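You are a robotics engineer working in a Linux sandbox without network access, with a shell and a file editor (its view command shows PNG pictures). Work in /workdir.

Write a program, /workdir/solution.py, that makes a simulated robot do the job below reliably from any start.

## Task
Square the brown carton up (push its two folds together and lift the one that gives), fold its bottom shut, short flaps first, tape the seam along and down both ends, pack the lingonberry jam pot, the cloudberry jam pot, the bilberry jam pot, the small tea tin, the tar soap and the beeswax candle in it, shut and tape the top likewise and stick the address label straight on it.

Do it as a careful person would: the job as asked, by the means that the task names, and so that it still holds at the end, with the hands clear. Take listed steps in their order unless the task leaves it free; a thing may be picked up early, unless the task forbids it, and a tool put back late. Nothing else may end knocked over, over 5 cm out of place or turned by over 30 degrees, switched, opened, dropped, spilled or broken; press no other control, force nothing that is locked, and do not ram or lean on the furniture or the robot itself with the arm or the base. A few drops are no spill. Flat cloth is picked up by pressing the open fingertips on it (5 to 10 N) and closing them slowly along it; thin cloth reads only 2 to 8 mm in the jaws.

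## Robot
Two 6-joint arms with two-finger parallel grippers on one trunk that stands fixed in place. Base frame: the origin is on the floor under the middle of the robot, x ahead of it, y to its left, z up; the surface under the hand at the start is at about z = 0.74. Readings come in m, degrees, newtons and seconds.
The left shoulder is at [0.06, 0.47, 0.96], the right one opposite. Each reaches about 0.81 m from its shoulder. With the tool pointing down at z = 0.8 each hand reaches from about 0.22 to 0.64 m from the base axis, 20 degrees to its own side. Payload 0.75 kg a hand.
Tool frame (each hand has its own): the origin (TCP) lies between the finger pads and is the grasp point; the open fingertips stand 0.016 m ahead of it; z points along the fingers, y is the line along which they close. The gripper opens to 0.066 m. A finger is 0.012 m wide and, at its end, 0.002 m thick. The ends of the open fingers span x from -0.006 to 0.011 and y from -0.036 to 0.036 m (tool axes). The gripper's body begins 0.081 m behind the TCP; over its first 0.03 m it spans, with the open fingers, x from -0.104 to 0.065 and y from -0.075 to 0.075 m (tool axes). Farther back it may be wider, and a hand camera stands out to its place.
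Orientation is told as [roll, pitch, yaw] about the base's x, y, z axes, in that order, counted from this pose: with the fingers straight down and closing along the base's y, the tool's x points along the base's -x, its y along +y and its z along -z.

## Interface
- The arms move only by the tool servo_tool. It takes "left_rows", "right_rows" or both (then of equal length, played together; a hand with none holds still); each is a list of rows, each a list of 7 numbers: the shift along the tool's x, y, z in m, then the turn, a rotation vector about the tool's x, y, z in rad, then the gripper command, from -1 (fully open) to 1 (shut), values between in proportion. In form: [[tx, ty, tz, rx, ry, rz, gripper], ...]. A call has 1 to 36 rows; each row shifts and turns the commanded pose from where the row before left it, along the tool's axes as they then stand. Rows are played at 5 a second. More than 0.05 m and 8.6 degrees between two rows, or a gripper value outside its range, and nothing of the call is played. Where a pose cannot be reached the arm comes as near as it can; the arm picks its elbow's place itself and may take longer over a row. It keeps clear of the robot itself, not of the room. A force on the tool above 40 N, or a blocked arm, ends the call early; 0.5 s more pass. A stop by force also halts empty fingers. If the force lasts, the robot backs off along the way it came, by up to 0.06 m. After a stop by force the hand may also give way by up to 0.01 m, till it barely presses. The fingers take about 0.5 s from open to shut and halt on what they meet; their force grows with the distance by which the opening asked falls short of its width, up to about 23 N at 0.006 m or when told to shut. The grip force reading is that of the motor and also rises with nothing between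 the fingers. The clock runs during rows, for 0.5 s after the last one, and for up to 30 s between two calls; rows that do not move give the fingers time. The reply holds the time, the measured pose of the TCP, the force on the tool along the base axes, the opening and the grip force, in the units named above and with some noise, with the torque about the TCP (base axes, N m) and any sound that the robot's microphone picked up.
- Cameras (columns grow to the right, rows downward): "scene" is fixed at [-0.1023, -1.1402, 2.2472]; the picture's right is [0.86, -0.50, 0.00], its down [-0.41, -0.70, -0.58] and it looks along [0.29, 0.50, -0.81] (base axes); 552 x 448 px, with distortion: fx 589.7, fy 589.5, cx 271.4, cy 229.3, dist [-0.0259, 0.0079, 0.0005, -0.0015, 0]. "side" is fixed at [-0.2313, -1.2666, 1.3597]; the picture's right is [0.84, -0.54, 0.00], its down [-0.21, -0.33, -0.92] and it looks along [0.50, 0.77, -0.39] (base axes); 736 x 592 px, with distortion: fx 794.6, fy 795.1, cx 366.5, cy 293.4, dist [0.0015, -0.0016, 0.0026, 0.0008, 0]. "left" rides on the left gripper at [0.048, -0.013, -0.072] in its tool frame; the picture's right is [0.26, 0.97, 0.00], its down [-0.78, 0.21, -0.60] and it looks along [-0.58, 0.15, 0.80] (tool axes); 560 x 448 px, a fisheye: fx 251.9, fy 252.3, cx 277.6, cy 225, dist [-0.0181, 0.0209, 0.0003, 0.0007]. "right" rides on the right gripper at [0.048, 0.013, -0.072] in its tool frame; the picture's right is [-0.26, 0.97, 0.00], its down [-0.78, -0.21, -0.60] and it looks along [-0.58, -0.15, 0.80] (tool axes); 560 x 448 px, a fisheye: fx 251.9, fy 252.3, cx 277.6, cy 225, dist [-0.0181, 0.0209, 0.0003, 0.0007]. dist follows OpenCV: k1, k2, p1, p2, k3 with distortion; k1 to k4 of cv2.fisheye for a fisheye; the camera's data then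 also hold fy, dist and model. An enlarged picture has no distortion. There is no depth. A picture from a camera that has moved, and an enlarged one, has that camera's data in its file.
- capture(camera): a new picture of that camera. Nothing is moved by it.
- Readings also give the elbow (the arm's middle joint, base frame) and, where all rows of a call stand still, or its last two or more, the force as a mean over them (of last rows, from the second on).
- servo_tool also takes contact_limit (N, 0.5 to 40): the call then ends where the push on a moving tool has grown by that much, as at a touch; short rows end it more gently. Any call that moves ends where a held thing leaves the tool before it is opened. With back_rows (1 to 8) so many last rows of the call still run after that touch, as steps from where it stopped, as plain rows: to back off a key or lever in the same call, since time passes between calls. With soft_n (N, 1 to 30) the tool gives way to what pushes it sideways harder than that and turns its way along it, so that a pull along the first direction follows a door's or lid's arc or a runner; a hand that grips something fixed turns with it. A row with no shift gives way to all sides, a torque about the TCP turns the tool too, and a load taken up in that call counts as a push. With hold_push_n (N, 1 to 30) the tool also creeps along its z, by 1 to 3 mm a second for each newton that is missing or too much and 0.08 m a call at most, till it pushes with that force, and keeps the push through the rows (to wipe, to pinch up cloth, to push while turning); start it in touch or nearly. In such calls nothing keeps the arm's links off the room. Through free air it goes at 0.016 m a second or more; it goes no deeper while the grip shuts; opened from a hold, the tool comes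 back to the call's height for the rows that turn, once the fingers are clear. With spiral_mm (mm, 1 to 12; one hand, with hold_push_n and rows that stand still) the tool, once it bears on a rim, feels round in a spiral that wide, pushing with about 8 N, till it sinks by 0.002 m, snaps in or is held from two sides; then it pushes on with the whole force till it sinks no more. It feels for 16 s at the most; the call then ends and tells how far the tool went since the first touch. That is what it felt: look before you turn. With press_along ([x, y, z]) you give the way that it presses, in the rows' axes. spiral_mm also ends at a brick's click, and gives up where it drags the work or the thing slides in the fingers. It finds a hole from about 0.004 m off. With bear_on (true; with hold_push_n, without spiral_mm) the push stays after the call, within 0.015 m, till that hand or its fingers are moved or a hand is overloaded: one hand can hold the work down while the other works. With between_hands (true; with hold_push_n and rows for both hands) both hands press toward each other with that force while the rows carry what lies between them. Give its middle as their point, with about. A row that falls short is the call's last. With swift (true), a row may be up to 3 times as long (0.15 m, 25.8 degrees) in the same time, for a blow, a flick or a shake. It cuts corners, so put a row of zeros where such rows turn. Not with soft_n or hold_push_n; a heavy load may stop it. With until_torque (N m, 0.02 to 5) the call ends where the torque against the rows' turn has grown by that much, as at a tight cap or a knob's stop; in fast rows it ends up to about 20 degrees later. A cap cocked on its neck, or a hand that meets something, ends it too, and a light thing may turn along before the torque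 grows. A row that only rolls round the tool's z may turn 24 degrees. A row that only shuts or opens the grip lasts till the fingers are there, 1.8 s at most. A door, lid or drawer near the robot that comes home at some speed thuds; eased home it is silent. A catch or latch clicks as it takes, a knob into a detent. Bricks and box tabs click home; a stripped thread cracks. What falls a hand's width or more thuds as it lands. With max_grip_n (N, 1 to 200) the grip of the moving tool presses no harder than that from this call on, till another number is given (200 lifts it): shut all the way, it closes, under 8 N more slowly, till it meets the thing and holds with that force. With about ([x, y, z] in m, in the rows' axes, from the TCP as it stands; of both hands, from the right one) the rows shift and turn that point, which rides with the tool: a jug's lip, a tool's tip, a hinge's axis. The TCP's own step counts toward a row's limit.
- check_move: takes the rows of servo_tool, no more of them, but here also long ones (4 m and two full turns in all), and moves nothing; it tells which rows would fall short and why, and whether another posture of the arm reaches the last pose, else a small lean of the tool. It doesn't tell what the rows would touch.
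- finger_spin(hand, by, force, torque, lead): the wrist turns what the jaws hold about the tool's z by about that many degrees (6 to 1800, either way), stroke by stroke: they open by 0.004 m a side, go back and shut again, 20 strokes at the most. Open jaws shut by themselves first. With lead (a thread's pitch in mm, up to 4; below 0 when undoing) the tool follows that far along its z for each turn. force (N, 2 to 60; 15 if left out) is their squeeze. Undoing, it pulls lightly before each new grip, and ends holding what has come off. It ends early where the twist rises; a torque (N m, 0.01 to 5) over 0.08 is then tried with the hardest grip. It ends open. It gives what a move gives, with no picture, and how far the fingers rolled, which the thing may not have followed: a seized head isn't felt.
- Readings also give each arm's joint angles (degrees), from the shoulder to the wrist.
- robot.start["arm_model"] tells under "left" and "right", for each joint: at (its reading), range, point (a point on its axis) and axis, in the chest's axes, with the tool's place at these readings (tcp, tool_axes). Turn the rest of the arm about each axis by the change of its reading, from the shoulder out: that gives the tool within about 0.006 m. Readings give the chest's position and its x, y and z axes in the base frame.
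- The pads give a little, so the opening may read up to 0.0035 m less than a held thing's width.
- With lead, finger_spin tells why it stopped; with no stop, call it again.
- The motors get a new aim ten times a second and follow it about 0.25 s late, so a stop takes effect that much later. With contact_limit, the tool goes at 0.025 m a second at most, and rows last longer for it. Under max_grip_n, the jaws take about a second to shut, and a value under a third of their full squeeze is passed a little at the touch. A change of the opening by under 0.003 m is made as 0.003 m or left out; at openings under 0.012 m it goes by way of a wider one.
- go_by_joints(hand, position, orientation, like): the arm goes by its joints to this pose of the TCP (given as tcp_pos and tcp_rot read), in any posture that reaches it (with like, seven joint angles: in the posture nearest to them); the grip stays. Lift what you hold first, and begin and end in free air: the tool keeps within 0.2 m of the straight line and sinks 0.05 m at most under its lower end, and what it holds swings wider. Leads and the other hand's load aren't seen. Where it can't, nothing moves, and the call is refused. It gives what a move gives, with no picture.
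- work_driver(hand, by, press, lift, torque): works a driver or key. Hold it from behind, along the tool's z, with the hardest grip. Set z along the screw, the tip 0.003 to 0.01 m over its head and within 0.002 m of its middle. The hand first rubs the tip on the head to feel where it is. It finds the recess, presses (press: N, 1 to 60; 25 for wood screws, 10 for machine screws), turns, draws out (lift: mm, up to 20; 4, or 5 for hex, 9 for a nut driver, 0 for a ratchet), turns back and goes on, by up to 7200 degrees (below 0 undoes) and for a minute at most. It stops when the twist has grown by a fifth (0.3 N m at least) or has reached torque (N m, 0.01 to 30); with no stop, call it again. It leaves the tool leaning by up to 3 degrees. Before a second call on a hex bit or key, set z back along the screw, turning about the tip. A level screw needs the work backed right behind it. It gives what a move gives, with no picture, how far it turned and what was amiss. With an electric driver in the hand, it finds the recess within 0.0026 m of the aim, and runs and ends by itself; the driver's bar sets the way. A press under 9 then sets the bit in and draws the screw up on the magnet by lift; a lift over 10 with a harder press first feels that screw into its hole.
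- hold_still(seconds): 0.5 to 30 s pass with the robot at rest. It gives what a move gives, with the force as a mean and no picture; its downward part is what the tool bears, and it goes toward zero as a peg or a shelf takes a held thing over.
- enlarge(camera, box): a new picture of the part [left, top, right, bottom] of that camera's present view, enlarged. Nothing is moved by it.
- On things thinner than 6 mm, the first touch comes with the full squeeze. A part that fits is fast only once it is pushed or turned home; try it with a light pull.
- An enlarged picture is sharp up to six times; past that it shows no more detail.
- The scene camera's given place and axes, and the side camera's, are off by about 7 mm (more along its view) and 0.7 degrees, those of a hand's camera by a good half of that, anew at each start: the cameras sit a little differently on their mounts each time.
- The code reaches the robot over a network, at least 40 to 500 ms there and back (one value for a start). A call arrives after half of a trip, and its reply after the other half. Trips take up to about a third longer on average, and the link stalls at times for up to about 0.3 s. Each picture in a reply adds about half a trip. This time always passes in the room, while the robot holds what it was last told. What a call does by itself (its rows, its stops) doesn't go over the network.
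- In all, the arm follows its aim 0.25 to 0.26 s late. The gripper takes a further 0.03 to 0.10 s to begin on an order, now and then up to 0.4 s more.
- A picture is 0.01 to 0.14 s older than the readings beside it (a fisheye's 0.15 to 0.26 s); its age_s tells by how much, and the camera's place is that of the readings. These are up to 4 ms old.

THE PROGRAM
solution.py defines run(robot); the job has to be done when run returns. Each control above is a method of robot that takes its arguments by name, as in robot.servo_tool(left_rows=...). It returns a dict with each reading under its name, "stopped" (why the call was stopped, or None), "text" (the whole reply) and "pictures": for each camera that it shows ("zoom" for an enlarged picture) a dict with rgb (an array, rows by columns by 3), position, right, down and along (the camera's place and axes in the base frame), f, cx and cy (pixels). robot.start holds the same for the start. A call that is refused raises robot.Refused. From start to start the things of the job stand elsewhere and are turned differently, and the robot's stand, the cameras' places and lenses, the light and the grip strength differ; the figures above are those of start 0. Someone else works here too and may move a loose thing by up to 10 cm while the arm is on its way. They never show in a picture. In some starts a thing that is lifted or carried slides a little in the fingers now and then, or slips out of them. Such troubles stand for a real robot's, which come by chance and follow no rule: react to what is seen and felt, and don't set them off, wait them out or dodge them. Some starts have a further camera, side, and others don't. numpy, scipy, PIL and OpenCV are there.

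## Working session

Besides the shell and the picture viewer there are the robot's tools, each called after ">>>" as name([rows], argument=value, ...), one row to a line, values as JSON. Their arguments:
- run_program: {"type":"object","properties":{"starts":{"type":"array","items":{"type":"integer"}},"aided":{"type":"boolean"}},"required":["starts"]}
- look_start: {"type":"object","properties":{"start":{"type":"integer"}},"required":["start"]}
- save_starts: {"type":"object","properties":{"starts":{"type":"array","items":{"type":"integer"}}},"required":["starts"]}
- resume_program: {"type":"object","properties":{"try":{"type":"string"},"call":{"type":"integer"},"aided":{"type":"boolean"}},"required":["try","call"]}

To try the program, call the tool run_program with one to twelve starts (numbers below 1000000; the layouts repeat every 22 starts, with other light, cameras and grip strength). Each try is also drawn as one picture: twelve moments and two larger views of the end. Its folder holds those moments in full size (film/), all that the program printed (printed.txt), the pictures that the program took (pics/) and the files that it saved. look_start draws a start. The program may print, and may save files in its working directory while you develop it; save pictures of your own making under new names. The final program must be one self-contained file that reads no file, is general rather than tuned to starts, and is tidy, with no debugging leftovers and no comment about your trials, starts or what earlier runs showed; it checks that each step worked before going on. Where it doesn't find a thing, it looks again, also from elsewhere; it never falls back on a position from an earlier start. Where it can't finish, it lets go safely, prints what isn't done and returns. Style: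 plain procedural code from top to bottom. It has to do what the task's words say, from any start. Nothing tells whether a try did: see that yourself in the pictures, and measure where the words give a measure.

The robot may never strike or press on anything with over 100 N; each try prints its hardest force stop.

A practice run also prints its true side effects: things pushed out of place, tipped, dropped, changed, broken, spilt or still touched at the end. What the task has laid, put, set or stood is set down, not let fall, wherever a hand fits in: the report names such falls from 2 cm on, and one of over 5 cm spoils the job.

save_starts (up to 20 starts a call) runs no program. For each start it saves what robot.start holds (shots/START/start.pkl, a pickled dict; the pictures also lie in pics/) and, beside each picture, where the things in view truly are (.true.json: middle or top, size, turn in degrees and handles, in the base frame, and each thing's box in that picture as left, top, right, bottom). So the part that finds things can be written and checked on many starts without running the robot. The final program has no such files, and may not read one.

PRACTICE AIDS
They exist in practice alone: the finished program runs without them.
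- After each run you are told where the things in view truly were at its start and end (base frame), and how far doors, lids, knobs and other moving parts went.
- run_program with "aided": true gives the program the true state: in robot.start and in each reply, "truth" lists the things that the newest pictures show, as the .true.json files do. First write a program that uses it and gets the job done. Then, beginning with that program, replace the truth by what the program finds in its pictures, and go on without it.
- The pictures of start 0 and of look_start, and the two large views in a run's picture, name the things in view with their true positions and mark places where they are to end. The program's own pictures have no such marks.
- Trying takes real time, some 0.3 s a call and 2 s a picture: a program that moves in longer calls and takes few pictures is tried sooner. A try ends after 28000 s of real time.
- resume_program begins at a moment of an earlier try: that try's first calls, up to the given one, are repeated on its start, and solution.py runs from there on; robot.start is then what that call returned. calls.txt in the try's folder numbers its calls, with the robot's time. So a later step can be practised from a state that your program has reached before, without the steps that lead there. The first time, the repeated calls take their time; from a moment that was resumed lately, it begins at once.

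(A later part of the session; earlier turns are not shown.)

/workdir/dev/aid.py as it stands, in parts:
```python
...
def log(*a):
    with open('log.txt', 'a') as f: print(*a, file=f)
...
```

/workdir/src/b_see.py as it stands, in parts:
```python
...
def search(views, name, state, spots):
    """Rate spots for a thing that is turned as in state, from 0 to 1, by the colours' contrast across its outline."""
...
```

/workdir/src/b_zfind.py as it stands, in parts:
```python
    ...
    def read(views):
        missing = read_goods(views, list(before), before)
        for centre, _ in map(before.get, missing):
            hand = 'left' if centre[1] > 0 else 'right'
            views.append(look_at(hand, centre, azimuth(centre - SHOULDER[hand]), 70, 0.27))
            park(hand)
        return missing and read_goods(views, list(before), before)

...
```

```bash
cd /workdir; cat dev/pop.py; python3 dev/pop.py 092 089 087 2>&1 | tail -40; cat dev/aid.py | head -120
```

```text
import re,sys,glob,numpy as np
for d in sorted(sum([glob.glob('/workdir/runs/'+a+'*') for a in sys.argv[1:]],[])):
    L=open(d+'/log.txt').read().split('\n'); cur=None
    def P(l):
        m=re.search(r' ([lr]) p \[([^]]*)\] e \[([^]]*)\].* F \[([^]]*)\]',l); return m and (m[1],*[np.array(m[k].split(),float) for k in (2,3,4)])
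    for l in L:
        p=P(l)
        if p and 'T pop_open' in l and p[0]=='l': cur={'l':[],'r':[],'rf':[],'lf':[]}
        elif cur is not None and p and 'T ' not in l:
            if 'feel' in l: cur[p[0]+'f'].append(p)
            elif 'pop_open' in l: cur[p[0]].append(p)
        elif cur is not None and l.startswith('   tube'):
            w=float(l.split('[')[1].split(']')[0].split()[3]); r=cur['r']; zt=cur['rf'][-1][1][2]
            print(d.split('/')[-1][:3],d.split('start')[-1].rjust(2),'OK ' if w>7 else '-- ','touch %.0f/%.0f'%(zt*1000-756,cur['lf'][-1][1][2]*1000-753),'before %2.0f contact %2.0f'%(1000*(r[0][1][2]-zt),1000*(r[1][1][2]-zt)),'lag',' '.join('%3.0f'%x[2][1] for x in r[1:-1]),'| dx %.0f'%(1000*(r[1][1][0]-cur['l'][0][1][0])),'F',[int(x[3][1]) for x in r[1:-1]]); cur=None
087  1 OK  touch 1/1 before  6 contact  4 lag -24 -27 -29 -34 | dx 29 F [-12, -12, -12, -15]
087 11 OK  touch -2/0 before  7 contact  5 lag -25 -24 -27 -33 | dx -2 F [-14, -10, -12, -16]
087  5 OK  touch 2/1 before  7 contact  5 lag -23 -17 -31 | dx 11 F [-17, -11, -23]
089 11 --  touch -1/0 before  9 contact  7 lag -23  -3  -3 | dx 23 F [-11, -1, 0]
089 11 --  touch -1/-1 before  3 contact  1 lag -27 -27 -36 -44 -51 | dx 7 F [-15, -12, -16, -21, -25]
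089 11 --  touch -1/0 before 11 contact  9 lag  -3 | dx 42 F [-2]
089 11 OK  touch -1/0 before  2 contact  0 lag -27 -29 -39 -39 -38 | dx 44 F [-13, -12, -16, -17, -17]
089 14 OK  touch 0/2 before  6 contact  4 lag -18 -25 -24 -29 | dx -20 F [-11, -12, -13, -16]
089  9 OK  touch -1/-1 before  8 contact  4 lag -26 -28 -30 -34 | dx 37 F [-10, -10, -11, -14]
092  0 OK  touch 2/-4 before  7 contact  3 lag -23 -25 -27 -32 | dx 17 F [-11, -13, -14, -16]
092 15 --  touch 0/2 before  9 contact  8 lag -21  -2  -3 | dx -3 F [-12, 1, 1]
092 15 --  touch 0/2 before  4 contact  2 lag -18 -26 -37 -44 -50 | dx -18 F [-11, -14, -20, -24, -27]
092 15 --  touch 0/2 before  7 contact  2 lag -23 -27 -37 -45   0 | dx 23 F [-12, -14, -18, -23, 0]
092 15 OK  touch 0/2 before  4 contact  3 lag -25 -28 -30 -34 | dx 35 F [-11, -12, -13, -16]
092 20 OK  touch 3/-1 before  8 contact  7 lag -21 -18 -32 | dx 8 F [-17, -13, -24]
092  3 OK  touch -1/-3 before  6 contact  5 lag -31 -23 -35 | dx 38 F [-15, -10, -15]
092  5 --  touch 3/1 before  8 contact  6 lag -16  -3  -3 | dx -9 F [-14, 0, -1]
092  5 OK  touch 3/1 before  6 contact  3 lag -17 -18 -32 | dx 2 F [-13, -12, -22]

# ================= development wrapper (not part of the final program)
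import pickle, json, time, sys, traceback
DEV = {'n': 0, 'T': {}}
def log(*a):
    with open('log.txt', 'a') as f: print(*a, file=f)
_call = call
def call(name, **args):
    DEV['n'] += 1
    try: r = _call(name, **args)
    except Exception as e:
        log(f"[{DEV['n']}] {name} REFUSED", e); raise
    if r.get('truth'):
        DEV['last'] = {t['name'].replace('brown carton ', ''): dict(t, n=DEV['n']) for t in r['truth']}
        if r.get('pictures'): DEV['T'].update(DEV['last'])
    for c, p in r.get('pictures', {}).items():
        f = f"p{DEV['n']:03d}_{DEV.get('stage')}_{args.get('camera')}"
        cv2.imwrite(f + '.png', p['rgb'][..., ::-1])
        d = {k: (v.tolist() if hasattr(v, 'tolist') else v) for k, v in p.items() if k != 'rgb'}
        d['S'] = {k: pickle.dumps(S[k]).hex() for k in ('offsets', 'box', 'flaps', 'crease', 'carton', 'goods', 'gun', 'label', 'wall angle', 'toppled', 'gun in hand', 'cant', 'doubt') if k in S}
        d['truth'] = r.get('truth'); d['now'] = {k: np.asarray(v).tolist() for k, v in S['now'].items() if k.startswith(HANDS)}
        json.dump(d, open(f + '.json', 'w'))
    extra = [l[:150] for l in r['text'].split('\n') if not l.startswith(('t:', 'left_', 'right_', 'chest', 'left joints allow', 'right joints allow', 'stops so far'))]
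    if extra and name not in ('capture', 'enlarge'): log(f"[{DEV['n']}] !!", extra)
    return r
def show(h, tag=''):
    r = S['now']; p, R = tool(h); a = S['aim'][h]
    log(f"[{DEV['n']}] t{r['t']:.0f} {tag} {h[0]} p", p.round(3), 'e', ((p - a[0]) * 1000).round().astype(int), np.degrees(rotvec_of(R @ a[1].T)).round().astype(int), 'b', (S['bias'][h][:3] * 1000).round().astype(int),
        'F', np.round(r[h + '_force']).astype(int), 'gap %.0f' % (gap(h) * 1000), 'j', joints(h).round().astype(int))
def where():
    return '/'.join(f'{f.name}:{f.lineno}' for f in traceback.extract_stack()[:-2] if f.name not in ('go', 'shift', 'set_grip', '<lambda>'))[-34:].split('/')[-1]
_move, _travel = move, travel
def move(left=None, right=None, **k):
    for h, w in zip(HANDS, (left, right)):
        if w:
            e = ease_along(h, joints(h), [S['aim'][h]] + list(w))
            if e < 0: log('   LOW EASE %.0f' % e, h, where())
    ok = _move(left, right, **k)
    for h, w in zip(HANDS, (left, right)):
        if w: show(h, where())
    return ok
def travel(h, *ways):
    e = best_posture(h, ways)[0]
    if e < 0: log('   LOW EASE (travel) %.0f' % e, h, where())
    _travel(h, *ways); show(h, 'T ' + where())
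_detour = detour
def detour(*a):
    r = _detour(*a)
    if any(r): log('   detour', a[0], r)
    return r
def snap(P, size=0.4, cams=('side',)):
    for c in cams:
        if c not in DEV['cams']: c = 'scene'
        p = DEV['cams'][c]; d = np.asarray(P) - p['position']; z = d @ p['along']
        u = p['cx'] + p['f'] * (d @ p['right']) / z; v = p['cy'] + p['f'] * (d @ p['down']) / z; k = p['f'] * size / z / 2
        W, H = (736, 592) if c == 'side' else (552, 448)
        u, v = np.clip(u, 20, W - 20), np.clip(v, 20, H - 20)
        call('enlarge', camera=c, box=[int(max(0, u - k * 1.2)), int(max(0, v - k)), int(min(W, u + k * 1.2)), int(min(H, v + k))])
    T = DEV.get('last', {}); b = T.get('brown carton', {})
    log('  @%d' % DEV['n'], ' '.join(''.join(w[0] for w in k.split()[:2]).replace('bw', 'K').replace('lw', 'L').replace('rw', 'R') + '=%.0f' % t['now'] for k, t in sorted(T.items()) if 'now' in t), b.get('centre'), b.get('yaw'), b.get('tilt'))
def run(robot):
    begin(robot)
    if RESUME:
        s, d = pickle.loads(RESUME); S.update(s); DEV.update(d)
        if DEV.pop('sync',0):
            S['now']=robot.start
            for h in HANDS: reset_aim(h,tool(h),read_tool(h)); S['grip'][h]=OPEN if gap(h)>0.06 else SHUT
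    else:
        DEV['cams'] = {k: {a: b for a, b in v.items() if a != 'rgb'} for k, v in robot.start['pictures'].items()}
        DEV['T'] = {t['name'].replace('brown carton ', ''): t for t in robot.start.get('truth') or []}
    for name in STAGES:
        DEV['stage'] = name.split('(')[0]; log('==== ', name, DEV['n'], 't%.0f' % S['now']['t'], time.strftime('%H:%M:%S'))
        try: eval(name if '(' in name else name + '()')
        except (GiveUp, robot.Refused) as e:
            log('GAVE UP', e); print('GAVE UP', name, e); break
        except Exception:
            log(traceback.format_exc()); print(traceback.format_exc()[-600:]); break
        s = {k: v for k, v in S.items() if k != 'robot'}; s['now'] = {k: v for k, v in s['now'].items() if k != 'pictures'}
        pickle.dump((s, DEV), open(f"state_{DEV['n']}.pk", 'wb'))
    if STAGES[-1] == 'stick_label' and 'goods' in S:
        try: let_go()
        except Exception: log(traceback.format_exc())
    log('==== end', DEV['n'], 't%.0f' % S['now']['t'], time.strftime('%H:%M:%S'))
```

```bash
cd /workdir; cat dev/x.py; cat dev/exp.py | head -60; cat dev/dry.py
```

```text
np.set_printoptions(precision=3,suppress=True,linewidth=200)
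def flat(t): return vec(*t['centre'][:2],TABLE)
def peek(height):
    if 'box' in PEEK: snap(S['box'][0]+height*Z,0.4)
def peek_carton():
    if 'carton' in PEEK: snap(S['carton'][0]+0.07*Z,0.4)
def peek_label(hand=None):
    if 'label' not in PEEK: return
    if hand: call('capture',camera=hand)
    snap(S['box'][0]+0.13*Z,0.25,('scene',)); t=DEV['T'].get('address label')
    if t: log('   LABEL',t['centre'],t['yaw'],t['tilt'],t['foot_top_z'],'address label' in DEV['last'])
def fresh_truth(name,n0):
    t=DEV['T'].get(name); return t if t and t.get('n',0)>n0 else None
def off_by(place,t,add=0,period=360):
    return '?' if not t or place is None else '%+.0f,%+.0f'%tuple((place[0][:2]-flat(t)[:2])*1000)+(',%+.1f'%wrap(place[1]-t['yaw']-add,period) if period else '')+(' TILT %d'%t['tilt'] if 8<t.get('tilt',0) and 'carton' not in t['name'] and 'gun' not in t['name'] else '')
def shadow(name,tell):
    real=globals()[name]
    def f(*a,**k):
        n0,t0=DEV['n'],time.process_time()
        try: return real(*a,**k)
        finally:
            try:
                if DEV['T']: log('  ERR',name,tell(n0,*a,**k),'cpu %.0f'%(time.process_time()-t0))
            except Exception as e: log('  ERR',name,'failed',repr(e))
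    globals()[name]=f
def tell_goods(n0): return ' | '.join(n[:4]+' '+off_by(p,fresh_truth(n,n0),0,180*(n==SOAP)) for n,p in S['goods'].items())
def tell_carton(n0):
    t=fresh_truth('brown carton',n0); w=fresh_truth('right wall',n0)
    return off_by(S['carton'],t)+' wall %.0f/%s'%(S['wall angle'],w and w['now'])+' at %s %.0f'%(S['carton'][0][:2],S['carton'][1])
def tell_thing(n0,hand,name): return name+' '+off_by(S[name],fresh_truth({'gun':'red tape gun','label':'address label'}[name],n0),90*(name=='label'))
def tell_box(n0,*a,**k):
    T=DEV['T']; t,b=fresh_truth('brown carton',n0),fresh_truth('back wall',n0); high=S['crease']==HIGH
    if t and b: d=off_by(S['box'],dict(name='carton',centre=(flat(t)+flat(b))/2,yaw=t['yaw']),0,180)+' tilt %d'%t['tilt']
    else: d='?'
    names=dict(zip(('far','near','left','right'),('left','right','front','back') if high else ('right','left','front','back')))
    fl={k:fresh_truth(f"{n} {'bottom' if high else 'top'} flap",n0) for k,n in names.items()}
    return d+' '+' '.join('%s%.0f/%s'%(k[0],S['flaps'][k],'%.0f'%fl[k]['now'] if fl[k] else '?') for k in names)+' at %s %.0f'%(S['box'][0][:2],S['box'][1])
shadow('survey',lambda n0: ' | '.join([tell_goods(n0),tell_carton(n0),tell_thing(n0,0,'gun'),tell_thing(n0,0,'label')]))
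shadow('find_goods',tell_goods)
shadow('find_good',lambda n0,hand,name: name[:4]+' '+off_by(S['goods'][name],fresh_truth(name,n0),0,180*(name==SOAP)))
shadow('find_carton',tell_carton); shadow('find_tube',tell_carton); shadow('still_there',tell_thing); shadow('find_box',tell_box)
def true_gun(t):
    from scipy.optimize import least_squares
    c=vec(*t['centre']); h=vec(*t['handles'][0]); R0=tool('right')[1]@GUN_IN_HAND.T
    def res(v):
        R=spin(v)@R0
        return np.r_[(c+R@vec(-0.094,-0.0175,0)-h)/0.0007,(np.degrees(np.arccos(R[2,2]))-t['tilt'])/0.4,wrap(azimuth(R[:,0])-t['yaw'])/1.0,v/0.3]
    return c,spin(least_squares(res,np.zeros(3)).x)@R0
def true_roller():
    t=DEV['last'].get('red tape gun'); T=DEV['T']
    if not t: return None
    g,R=true_gun(t); b=T['brown carton']; az=wrap(b['yaw'],180); c=(flat(b)+flat(T['back wall']))/2; e,f=axes_of(az); d=g+R@vec(0.1415,-0.0505,0)-c
    return vec(d@e,d@f,d[2]-S['crease']-0.014),np.degrees(np.arctan2(R[:,0]@e,-R[2,0])),t['tilt'],wrap(azimuth(R[:,2])+90-az),c,az
def peek_roller():
    if 'roller' not in PEEK or not DEV['T']: return log('   roller read',(roller_place()*1000).round())
    c,az=S['box']; a=roller_place(); snap(c+a[0]*heading(az)+(S['crease']+0.05)*Z,0.36)
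    if 'red tape gun' not in DEV['last']: snap(c+a[0]*heading(az)+(S['crease']+0.05)*Z,0.36,('scene',))
    r=true_roller()
    if r: log('   ROLLER true',(r[0]*1000+vec(0,0,12)).round(),'lean %.0f tilt %d yaw %.0f'%r[1:4],'read',(a*1000).round(),'box',r[4].round(3),r[5])

_fb,_ft=find_box,find_tube
def extra(hand,target,az,pitch,d,tag):
    st=DEV['stage']; DEV['stage']='X'+tag; look_at(hand,target,az,pitch,d); DEV['stage']=st
def find_box(hands=HANDS,radius=0.12,**flaps):
    _fb(hands,radius,**flaps)
    if 'views' in PEEK and (DEV['stage']!='pack' or len(S['goods'])>3):
        c,az=S['box']; m=c+(S['crease']+FLAP*(S['flaps']['right']<45))/2*Z
        for tag,a,p,d in (('a',25,60,.34),('b',45,75,.3),('c',75,62,.34)): extra('right',m,az+a,p,d,tag)
def find_tube():
    _ft()
    if 'views' in PEEK:
        O,az=S['carton']
        for tag,a,p,d in (('d',100,65,.34),('e',150,55,.35)): extra('right',O+.05*heading(az)+.02*Z,az+a,p,d,tag)

# dry run of solution.py with an ideal robot (no physics): catches code errors and joint limits
import sys,os,numpy as np,tempfile,pickle,time
sys.path.insert(0,'/workdir/dev'); import geo
src=open('/workdir/solution.py').read(); os.chdir(tempfile.mkdtemp())
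for start in sys.argv[1:] or ['11']:
    G={}; exec(src,G); S=G['S']; out=[]; near={}
    class Robot:
        class Refused(Exception): pass
        def __init__(s):
            s.start=pickle.load(open(f'/workdir/shots/{start}/start.pkl','rb')); T=geo.truth(start)
            if 'brown carton' not in T:
                t=T['brown carton inside']; T['brown carton']=dict(name='brown carton',yaw=t['yaw'],centre=np.array(t['top'])+0.042*G['heading'](t['yaw']+90))
            g=__import__('json').load(open('/workdir/dev/guns.json'))[str(int(start)%22)]; T['red tape gun']=dict(name='red tape gun',centre=[*g[:2],0.77],yaw=g[2])
            s.start['truth']=list(T.values()); s.poses=[]
        def reply(s): return dict(S['now'],text='t:',stopped=None,pictures={},truth=None)
        def put(s,r,h,p,R,q):
            r[h+'_tcp_pos']=p; r[h+'_tcp_rot']=G['Rotation'].from_matrix(R@G['STRAIGHT_DOWN']).as_euler('xyz',degrees=True); r[h+'_joint angles']=np.insert(q*G['JOINT_SIGN'][h],2,0)
        def servo_tool(s,left_rows=None,right_rows=None,**k):
            r=s.reply()
            for h,rows in (('left',left_rows),('right',right_rows)):
                if rows:
                    p,R=G['read_tool'](h); q=G['joints'](h)
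                    for w in rows:
                        assert np.linalg.norm(w[:3])<=0.0501 and np.degrees(np.linalg.norm(w[3:6]))<=8.61 and abs(w[6])<=1
                        p=p+R@w[:3]; R=R@G['spin'](w[3:6]); q=min((q+G['wrap'](o-q) for o in G['postures'](h,p,R)[1]),key=lambda o:np.abs(o-q).sum())
                        if 'goods' in S and S['goods']:
                            names=[n for n in S['goods'] if n!=G['DEV'].get('good')]
                            for n,b in [(n,[G['good_block'](n)]) for n in names]+[('fix',G['fixtures']()[2:])]+([] if G['DEV']['stage']=='tape_seam' else [('gun',G['fixtures']()[:2])]):
                                d=G['room_for']((p,R,1.0 if w[6]>0 else -1.0),b)
                                if d<(0.008 if G['DEV'].get('good') else 0.02 if n in('fix','gun') else 0.03):
                                    key=(n[:5],h[0],[f.name for f in __import__('traceback').extract_stack() if f.name not in('go','shift','set_grip','move','call','servo_tool','feel','touch_down','lift_off')][-1]); near[key]=min(near.get(key,1),d)
                    s.put(r,h,p,R,q); r['t']=r['t']+0.2*len(rows)/(2 if left_rows and right_rows else 1); r[h+'_finger_gap']=0.047 if w[6]>0 else 0.066
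            r['t']+=0.8
            return r
        def go_by_joints(s,hand,position,orientation,like):
            r=s.reply(); r[hand+'_tcp_pos']=position; r[hand+'_tcp_rot']=orientation; r[hand+'_joint angles']=like; r['t']+=2.5; return r
        def __getattr__(s,n): return lambda **k: s.reply()
    G['START']=int(start)
    exec('''
OFFS={0:(0,-.035),1:(0,0),2:(-.05,.03),3:(0,0),4:(-.02,.08),5:(-.045,-.04),6:(.0,.13),7:(-.045,-.09),8:(0,0),9:(.03,.1),10:(.03,-.07),11:(0,.15),12:(.05,.15),13:(0,-.1),14:(.01,.1),15:(.02,-.1),16:(.04,.04),17:(-.02,.07),18:(.05,.15),19:(-.01,.02),20:(-.02,.02),21:(-.01,-.03)}
def snap(*a,**k): pass
def look(h): return {}
def read_survey(views):
    T=DEV['T']; S['toppled']=set(); S['wall angle']=2
    S['goods']={n:(flat(T[n]),T[n]['yaw']) for n in GOODS}
    S['gun']=(flat(T['red tape gun']),T['red tape gun']['yaw']); S['label']=(flat(T['address label']),T['address label']['yaw']+90)
    S['carton']=(flat(T['brown carton']),T['brown carton']['yaw']); dx,dy=OFFS[START%22]
    S['sheet']=(vec(0.7+dx,-0.36+dy,TABLE),0.)
    S['table']=vec(0.25+dx,-1.0+dy)
    import os
    if os.path.exists(f'/workdir/dev/scene_{START%22}.pk'): S.update(pickle.load(open(f'/workdir/dev/scene_{START%22}.pk','rb')))
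    if os.environ.get('JIT'):
        rng=np.random.default_rng([int(os.environ['JIT']),START]); j=lambda p,s=.004:(p[0]+rng.normal(0,s,3)*(1,1,0),p[1]+rng.normal(0,1))
        S['goods']={n:j(p) for n,p in S['goods'].items()}; S.update({k:j(S[k]) for k in('gun','label','carton','sheet')})
    DEV['T']={}
    return []
def locate(views,name,place,radius,swing,rest=()): return vec(*place[0][:2],place[1],*rest),(0 if name=='label' and radius<.02 else 1)
def find_tube():
    O,az=S['carton']; look_at('right',O+0.05*heading(az)+0.04*Z,az+125,45,0.28)
def read_box(views,radius): return vec(*S['box'][0][:2],S['box'][1],90,*(S['flaps'][k] for k in FLAPS)),1
_pu=pick_up
def pick_up(h,n,p): DEV['good']=n; return _pu(h,n,p)
_pc=place_carton
def place_carton(): DEV['good']=None; _pc()
_sf=shut_flaps
def shut_flaps(): DEV['good']=None; _sf()
_bp=best_push
def best_push():
    r=_bp(); log('PUSH',r and (r[1][0][:2].round(2),round(r[1][1]))); return r
def peek_roller(): pass
def peek_label(*a): pass
def holding_gun(): return True
def ripped():
    names=[f.name for f in traceback.extract_stack()]; S['heard']='snap'
    if 'press_on_wall' in names: return abs(roller_place()[0])<LONG+0.004
    return 1
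_sg=shift_good
def shift_good(n,*a):
    b=S['goods'][n][0]; _sg(n,*a); log('MOVE',n[:5],b[:2].round(2),S['goods'][n][0][:2].round(2))
''',G)
    if os.path.exists('/workdir/dev/dryx.py'): exec(open('/workdir/dev/dryx.py').read(),G)
    G['log']=lambda *a: out.append(' '.join(map(str,a)))
    t0=time.time(); G['run'](Robot())
    keep=[l.strip() for l in out if os.environ.get('V') or any(w in l for w in('LOW EASE','GAVE','Trace','MOVE','PUSH','==== end','label plan'))]
    keep+=['NEAR %s %s %s %.0f'%(*k,1000*d) for k,d in near.items() if os.environ.get('V') or d<(-0.008 if k[0]=='gun' else 0.003 if k[2] in('pick_up','shift_good','back_off','pack_good','lift_good') else 0.012)]
    if not os.environ.get('V'):
        low={}
        for l in keep:
            if 'LOW' in l: w=l.replace('(travel)','').split(); k=w[3][0]+' '+w[4].split(':')[0]; low[k]=min(low.get(k,0),int(w[2]))
        keep=['M%d P%d'%(sum('MOVE' in l for l in keep),sum('PUSH' in l for l in keep))]+[l for l in keep if not any(w in l for w in('LOW','MOVE','PUSH'))]+['E %s %d'%kv for kv in low.items() if kv[1]<-1]
    print(start,'cpu %.0f'%(time.time()-t0),('\n' if os.environ.get('V') else ' | ').join(keep))
    if os.environ.get('P'):
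        import cv2
        im=np.full((330,640,3),255,np.uint8); px=lambda p:(int(230-p[1]*400),int(330-(p[0]-0.1)*400))
        g=np.array([(x,y,0.75) for x in np.arange(0.1,0.9,0.0025) for y in np.arange(-1.0,0.55,0.0025)])
        for p in G['table_spots'](0): cv2.circle(im,px(p),1,(200,200,200),-1)
        for blocks,col in ((G['work_area']() if 'box' not in S else [],(220,255,220)),(G['fixtures'](),(120,120,120)),(G['obstacles']()[-1:],(60,140,200))):
            if len(blocks):
                for p in g[G['clearance'](g,blocks)<0]: im[px(p)[::-1][0]%330,px(p)[0]%640]=col
        for n,(c,a) in S['goods'].items(): cv2.circle(im,px(c),10,(0,0,255),1); cv2.putText(im,n[:2],(px(c)[0]-8,px(c)[1]+4),0,0.4,(0,0,0))
        cv2.putText(im,start,(5,15),0,0.5,(0,0,0)); cv2.imwrite(f'/workdir/v/d{start}.png',im)
```

```bash
cd /workdir; cat > /tmp/feel.py <<'E'
import re,glob,numpy as np
rows=[]
for d in sorted(glob.glob('/workdir/runs/09*')+glob.glob('/workdir/runs/08[79]*')):
    try: L=open(d+'/log.txt').read().split('\n')
    except: continue
    seq=[]
    for l in L+['']:
        m=re.search(r'feel:\d+ ([lr]) p \[([^]]*)\] e \[([^]]*)\].* F \[([^]]*)\]',l)
        if m: seq.append([np.array(m[k].split(),float) for k in (2,3,4)])
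        elif '!!' in l: continue
        elif seq:
            ax=2 if abs(seq[-1][1][2]-seq[0][1][2])>=abs(seq[-1][1][1]-seq[0][1][1]) else 1
            s=1 if ax==2 else -1
            rows.append((d[-10:],ax,[(int(s*(x[1][ax]-seq[0][1][ax])),int(s*(x[2][ax]-seq[0][2][ax]))) for x in seq[1:]],int(s*seq[0][2][ax])))
            seq=[]
free=[f for r in rows for lag,f in r[2] if lag<=1]
print(len(rows),np.percentile(free,[0,50,90,99,100]))
for r in rows:
    if r[2] and max(f for _,f in r[2])>14: print(r)
E
python3 /tmp/feel.py; grep -n "force" runs/092_start0/log.txt | head -5
```

```text
106 [-3.    0.    3.    5.33 17.  ]
('087_start5', 2, [(0, 1), (0, 1), (3, 15), (7, 32)], 4)
('89_start11', 2, [(-1, 0), (0, 1), (2, 3), (5, 16)], 4)
('89_start11', 2, [(-1, -1), (0, -1), (-1, 0), (3, 16), (7, 24)], 5)
('89_start11', 2, [(-1, 0), (-1, 1), (0, 4), (3, 19), (7, 29)], 4)
('89_start11', 2, [(0, -2), (0, 0), (-1, 0), (3, 11), (7, 19)], 4)
('89_start14', 2, [(0, 0), (0, -1), (1, 5), (5, 19)], 4)
('092_start0', 2, [(0, 1), (1, 2), (3, 12), (7, 23)], 3)
('092_start0', 2, [(0, 0), (0, 0), (0, 3), (4, 9), (8, 16)], 4)
('092_start0', 2, [(0, 0), (0, 0), (2, 6), (6, 20)], 4)
('92_start15', 2, [(1, 1), (1, 1), (2, 1), (3, 11), (7, 24)], 3)
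('92_start15', 2, [(0, 1), (1, 1), (3, 10), (7, 22)], 3)
('92_start15', 2, [(0, 0), (0, 0), (0, 0), (3, 8), (7, 19)], 4)
('92_start15', 2, [(-1, 0), (-1, 0), (1, 13), (5, 24)], 4)
('92_start15', 2, [(0, 0), (0, 0), (1, 2), (5, 17)], 4)
('92_start20', 2, [(0, 0), (0, 0), (2, 10), (6, 26)], 4)
('92_start20', 2, [(-1, -1), (0, -1), (2, 20), (0, -3)], 5)
('92_start20', 2, [(-1, 1), (0, 1), (1, 17), (0, -1)], 3)
('092_start3', 2, [(0, 1), (1, 1), (1, 5), (5, 15)], 3)
('092_start5', 2, [(0, 0), (0, -1), (1, 8), (5, 20)], 4)
('092_start5', 2, [(1, 0), (0, 2), (3, 17), (0, 5)], 3)
('092_start5', 2, [(0, 0), (0, 4), (4, 20), (1, 1)], 4)
177:[165] !! ['stopped in row 3 (right hand): the force on the tool passed its limit at 40 N (the readings are from after the stop); the commanded pose is now the me']
```

```bash
cd /workdir; tail -25 runs/092_start20/log.txt | cut -c1-330; echo; tail -12 runs/092_start15/log.txt | cut -c1-260
```

```text
   box [  0.379  -0.267   0.248  90.735 110.752 101.283 105.672 105.686] 0.96
  ERR find_box -3,+2,+0.2 tilt 90 f101/90 n106/90 l106/90 r111/90 at [ 0.379 -0.267] 0 cpu 3
label plan ('right', (30, 0, 90))
   detour right (0, 0.06)
[821] t1490 travel:299 r p [ 0.26  -0.391  1.08 ] e [ 0 -1 -4] [-1  1  0] b [0 0 0] F [3 1 2] gap 40 j [  3 -42 126  21  78 -46]
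[823] t1493 travel:309 r p [ 0.448 -0.047  0.919] e [-1  0 -4] [0 0 0] b [0 0 0] F [2 1 3] gap 40 j [ 58  28  97 -87  38  18]
[823] t1493 T peel_label:2039 r p [ 0.448 -0.047  0.919] e [-1  0 -4] [0 0 0] b [0 0 0] F [2 1 3] gap 40 j [ 58  28  97 -87  38  18]
   label [ 0.561 -0.013 16.968] 0.93
  ERR still_there label +3,+2,-0.0 cpu 0
[825] t1496 peel_label:2042 r p [ 0.469 -0.041  0.813] e [ -5  -3 -10] [-1  1  0] b [0 0 0] F [-5 -7  5] gap 40 j [  56   44   93 -103   37   36]
   label [ 0.45   0.096 16.025] 0.48
   LOW EASE (travel) -33 right look_at:827
   detour right (0.06, 0)
[827] t1497 travel:297 r p [ 0.473 -0.04   0.865] e [  0  -2 -18] [-2  1  0] b [4 2 8] F [ 0  1 -6] gap 40 j [ 56  38  92 -92  37  23]
[828] t1498 travel:299 r p [ 0.474 -0.039  0.866] e [  0  -1 -17] [-1  1  0] b [4 2 8] F [ 2  5 -6] gap 66 j [ 56  38  92 -92  36  24]
[829] go_by_joints REFUSED it found no way there; nothing moved
[832] go_by_joints REFUSED it found no way there; nothing moved
  ERR still_there label +3,+2,-0.0 cpu 0
GAVE UP the right arm finds no way
[833] t1503 let_go:2087 r p [ 0.529 -0.097  0.965] e [-2  0 -9] [-1  1  0] b [0 0 0] F [-12 -14  -3] gap 66 j [ 48  49  36 -31  88  14]
   LOW EASE -17 right let_go:2088
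[834] !! ['right hand out of reach, approached as far as the arm can: row 4 (row 4: the arm is stretched; short by 0.016 m and 0.0 degrees)']
[834] t1504 let_go:2088 r p [ 0.529 -0.097  1.008] e [0 0 0] [0 0 0] b [0 0 0] F [-7 -7  0] gap 66 j [ 48  56  16 -32 100   7]
[835] t1507 T park:1037 r p [ 0.361 -0.47   1.054] e [ 1  0 -6] [0 1 0] b [0 0 0] F [8 0 4] gap 66 j [  0  -8 101   0  92  -2]
==== end 835 t1507 05:20:33

[600] !! ['right hand out of reach, approached as far as the arm can: row 15 (row 15: the arm is stretched; short by 0.009 m and 2.0 degrees)']
[600] t946 swing_gun:1703 r p [ 0.481 -0.86   0.987] e [0 0 0] [0 0 0] b [0 0 0] F [-8 10 -6] gap 22 j [-48  54  18  14 106 101]
   LOW EASE -5 right put_gun_back:1709
[601] !! ['stopped in row 4 (right hand): the force on the tool passed its limit at 40 N (the readings are from after the stop); the commanded pose is now the me']
[601] t948 put_gun_back:1709 r p [ 0.479 -0.861  0.92 ] e [0 0 0] [0 0 0] b [0 0 0] F [-7  6 -5] gap 22 j [-48  54  30  13  98  98]
   LOW EASE -1 right put_gun_back:1711
[602] t952 put_gun_back:1711 r p [ 0.489 -0.874  0.781] e [ 3 -3 10] [-1 -1  0] b [0 0 0] F [ 0 -2  2] gap 22 j [-47  59  49  13  70  88]
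[603] t954 put_gun_back:1712 r p [ 0.49  -0.873  0.778] e [ 3 -1  7] [ 0 -1  0] b [0 0 0] F [ 4 -4  1] gap 66 j [-47  59  49  13  69  88]
[604] t955 lift_off:1240 r p [ 0.486 -0.868  0.918] e [ 0  4 -3] [1 0 0] b [0 0 0] F [-3  3 -4] gap 66 j [-47  51  36  12  90  94]
[605] t958 T park:1037 l p [0.362 0.317 1.052] e [ 2 -3 -8] [0 1 0] b [0 0 0] F [ 8 -5  2] gap 66 j [-26  -4  96  -2  88 -28]
[606] t960 T park:1037 r p [ 0.361 -0.47   1.055] e [ 1  0 -5] [0 1 0] b [0 0 0] F [7 1 4] gap 66 j [  1 -11 103  -3  88  -2]
==== end 606 t960 05:07:30
```

```bash
cd /workdir; grep -c REFUSED runs/09*/log.txt runs/08[79]*/log.txt; grep -h -A3 REFUSED runs/09*/log.txt runs/08[79]*/log.txt | cut -c1-200 | head -30; grep -n "take_gun" runs/092_start15/log.txt | cut -c1-200 | head; grep -A8 -m1 "take_gun" runs/092_start15/log.txt | cut -c1-220
```

```text
runs/090_start14/log.txt:0
runs/091_start14/log.txt:0
runs/092_start0/log.txt:0
runs/092_start15/log.txt:0
runs/092_start18/log.txt:0
runs/092_start2/log.txt:0
runs/092_start20/log.txt:2
runs/092_start3/log.txt:0
runs/092_start5/log.txt:0
runs/092_start7/log.txt:1
runs/087_start1/log.txt:0
runs/087_start11/log.txt:0
runs/087_start5/log.txt:0
runs/089_start11/log.txt:0
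runs/089_start14/log.txt:0
runs/089_start5/log.txt:2
runs/089_start9/log.txt:0
[829] go_by_joints REFUSED it found no way there; nothing moved
[832] go_by_joints REFUSED it found no way there; nothing moved
  ERR still_there label +3,+2,-0.0 cpu 0
GAVE UP the right arm finds no way
[833] t1503 let_go:2087 r p [ 0.529 -0.097  0.965] e [-2  0 -9] [-1  1  0] b [0 0 0] F [-12 -14  -3] gap 66 j [ 48  49  36 -31  88  14]
--
[62] go_by_joints REFUSED it found no way there; nothing moved
[65] t132 T look_round:783 l p [ 0.264 -0.015  1.053] e [ 0 -1 -8] [1 0 0] b [0 0 0] F [-2  6 -1] gap 66 j [-69  48  15   4 118 -70]
[67] t135 T look_round:783 l p [0.411 0.129 1.054] e [  1  -1 -16] [2 2 0] b [0 0 0] F [10 -7  3] gap 66 j [-34  13  81 -27  70  60]
[69] t137 T look_round:783 l p [ 0.369 -0.069  1.059] e [ -1   1 -11] [1 1 0] b [0 0 0] F [-8 13 -5] gap 66 j [-60  41  33  -3  78   9]
--
[50] go_by_joints REFUSED it found no way there; nothing moved
[53] go_by_joints REFUSED it found no way there; nothing moved
  ERR find_goods tar  -1,+0,+0.6 | ling -2,+1 | clou -4,+1 | smal -2,+1 | bees -0,+2 | bilb +35,+175 cpu 0
GAVE UP the left arm finds no way
[54] t116 let_go:2084 r p [0.257 0.032 0.92 ] e [ -1  -3 -21] [-2  1  0] b [0 0 0] F [ 1  3 -3] gap 66 j [  68   45   47   -2   93 -121]
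596:   LOW EASE (travel) -0 right take_gun:1676
597:[547] t902 T take_gun:1676 r p [ 0.482 -0.871  0.912] e [-4  0 -9] [1 1 0] b [0 0 0] F [-13  12  -2] gap 66 j [-44  53  32   1  93 106]
600:   LOW EASE -0 right take_gun:1680
601:[549] t904 take_gun:1680 r p [ 0.484 -0.87   0.806] e [-2  1 -5] [ 0  0 -1] b [0 0 0] F [ 1 -2  4] gap 66 j [-44  56  47   1  74 104]
602:[550] t906 take_gun:1682 r p [ 0.485 -0.869  0.758] e [-2  2 -3] [1 1 0] b [ 2 -1  4] F [-9  9  3] gap 66 j [-44  61  47   2  70 103]
603:[551] t908 take_gun:1683 r p [ 0.486 -0.871  0.758] e [-1  1 -3] [0 0 1] b [ 2 -1  4] F [ 6 -6  5] gap 23 j [-44  61  47   2  70 103]
604:[552] t911 take_gun:1684 r p [ 0.481 -0.865  0.83 ] e [ -5   6 -31] [2 2 1] b [ 2 -1  4] F [ 2 -4 -8] gap 22 j [-44  56  43   2  82 104]
605:   LOW EASE -14 right take_gun:1685
607:[553] t912 take_gun:1685 r p [ 0.486 -0.872  0.938] e [0 0 0] [0 0 0] b [0 0 0] F [ 1 -1 -3] gap 22 j [-44  61  13   1 105 106]
   LOW EASE (travel) -0 right take_gun:1676
[547] t902 T take_gun:1676 r p [ 0.482 -0.871  0.912] e [-4  0 -9] [1 1 0] b [0 0 0] F [-13  12  -2] gap 66 j [-44  53  32   1  93 106]
   gun [ 0.52  -0.826 35.48 ] 0.78
  ERR still_there gun ? cpu 0
   LOW EASE -0 right take_gun:1680
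[549] t904 take_gun:1680 r p [ 0.484 -0.87   0.806] e [-2  1 -5] [ 0  0 -1] b [0 0 0] F [ 1 -2  4] gap 66 j [-44  56  47   1  74 104]
[550] t906 take_gun:1682 r p [ 0.485 -0.869  0.758] e [-2  2 -3] [1 1 0] b [ 2 -1  4] F [-9  9  3] gap 66 j [-44  61  47   2  70 103]
[551] t908 take_gun:1683 r p [ 0.486 -0.871  0.758] e [-1  1 -3] [0 0 1] b [ 2 -1  4] F [ 6 -6  5] gap 23 j [-44  61  47   2  70 103]
[552] t911 take_gun:1684 r p [ 0.481 -0.865  0.83 ] e [ -5   6 -31] [2 2 1] b [ 2 -1  4] F [ 2 -4 -8] gap 22 j [-44  56  43   2  82 104]
```

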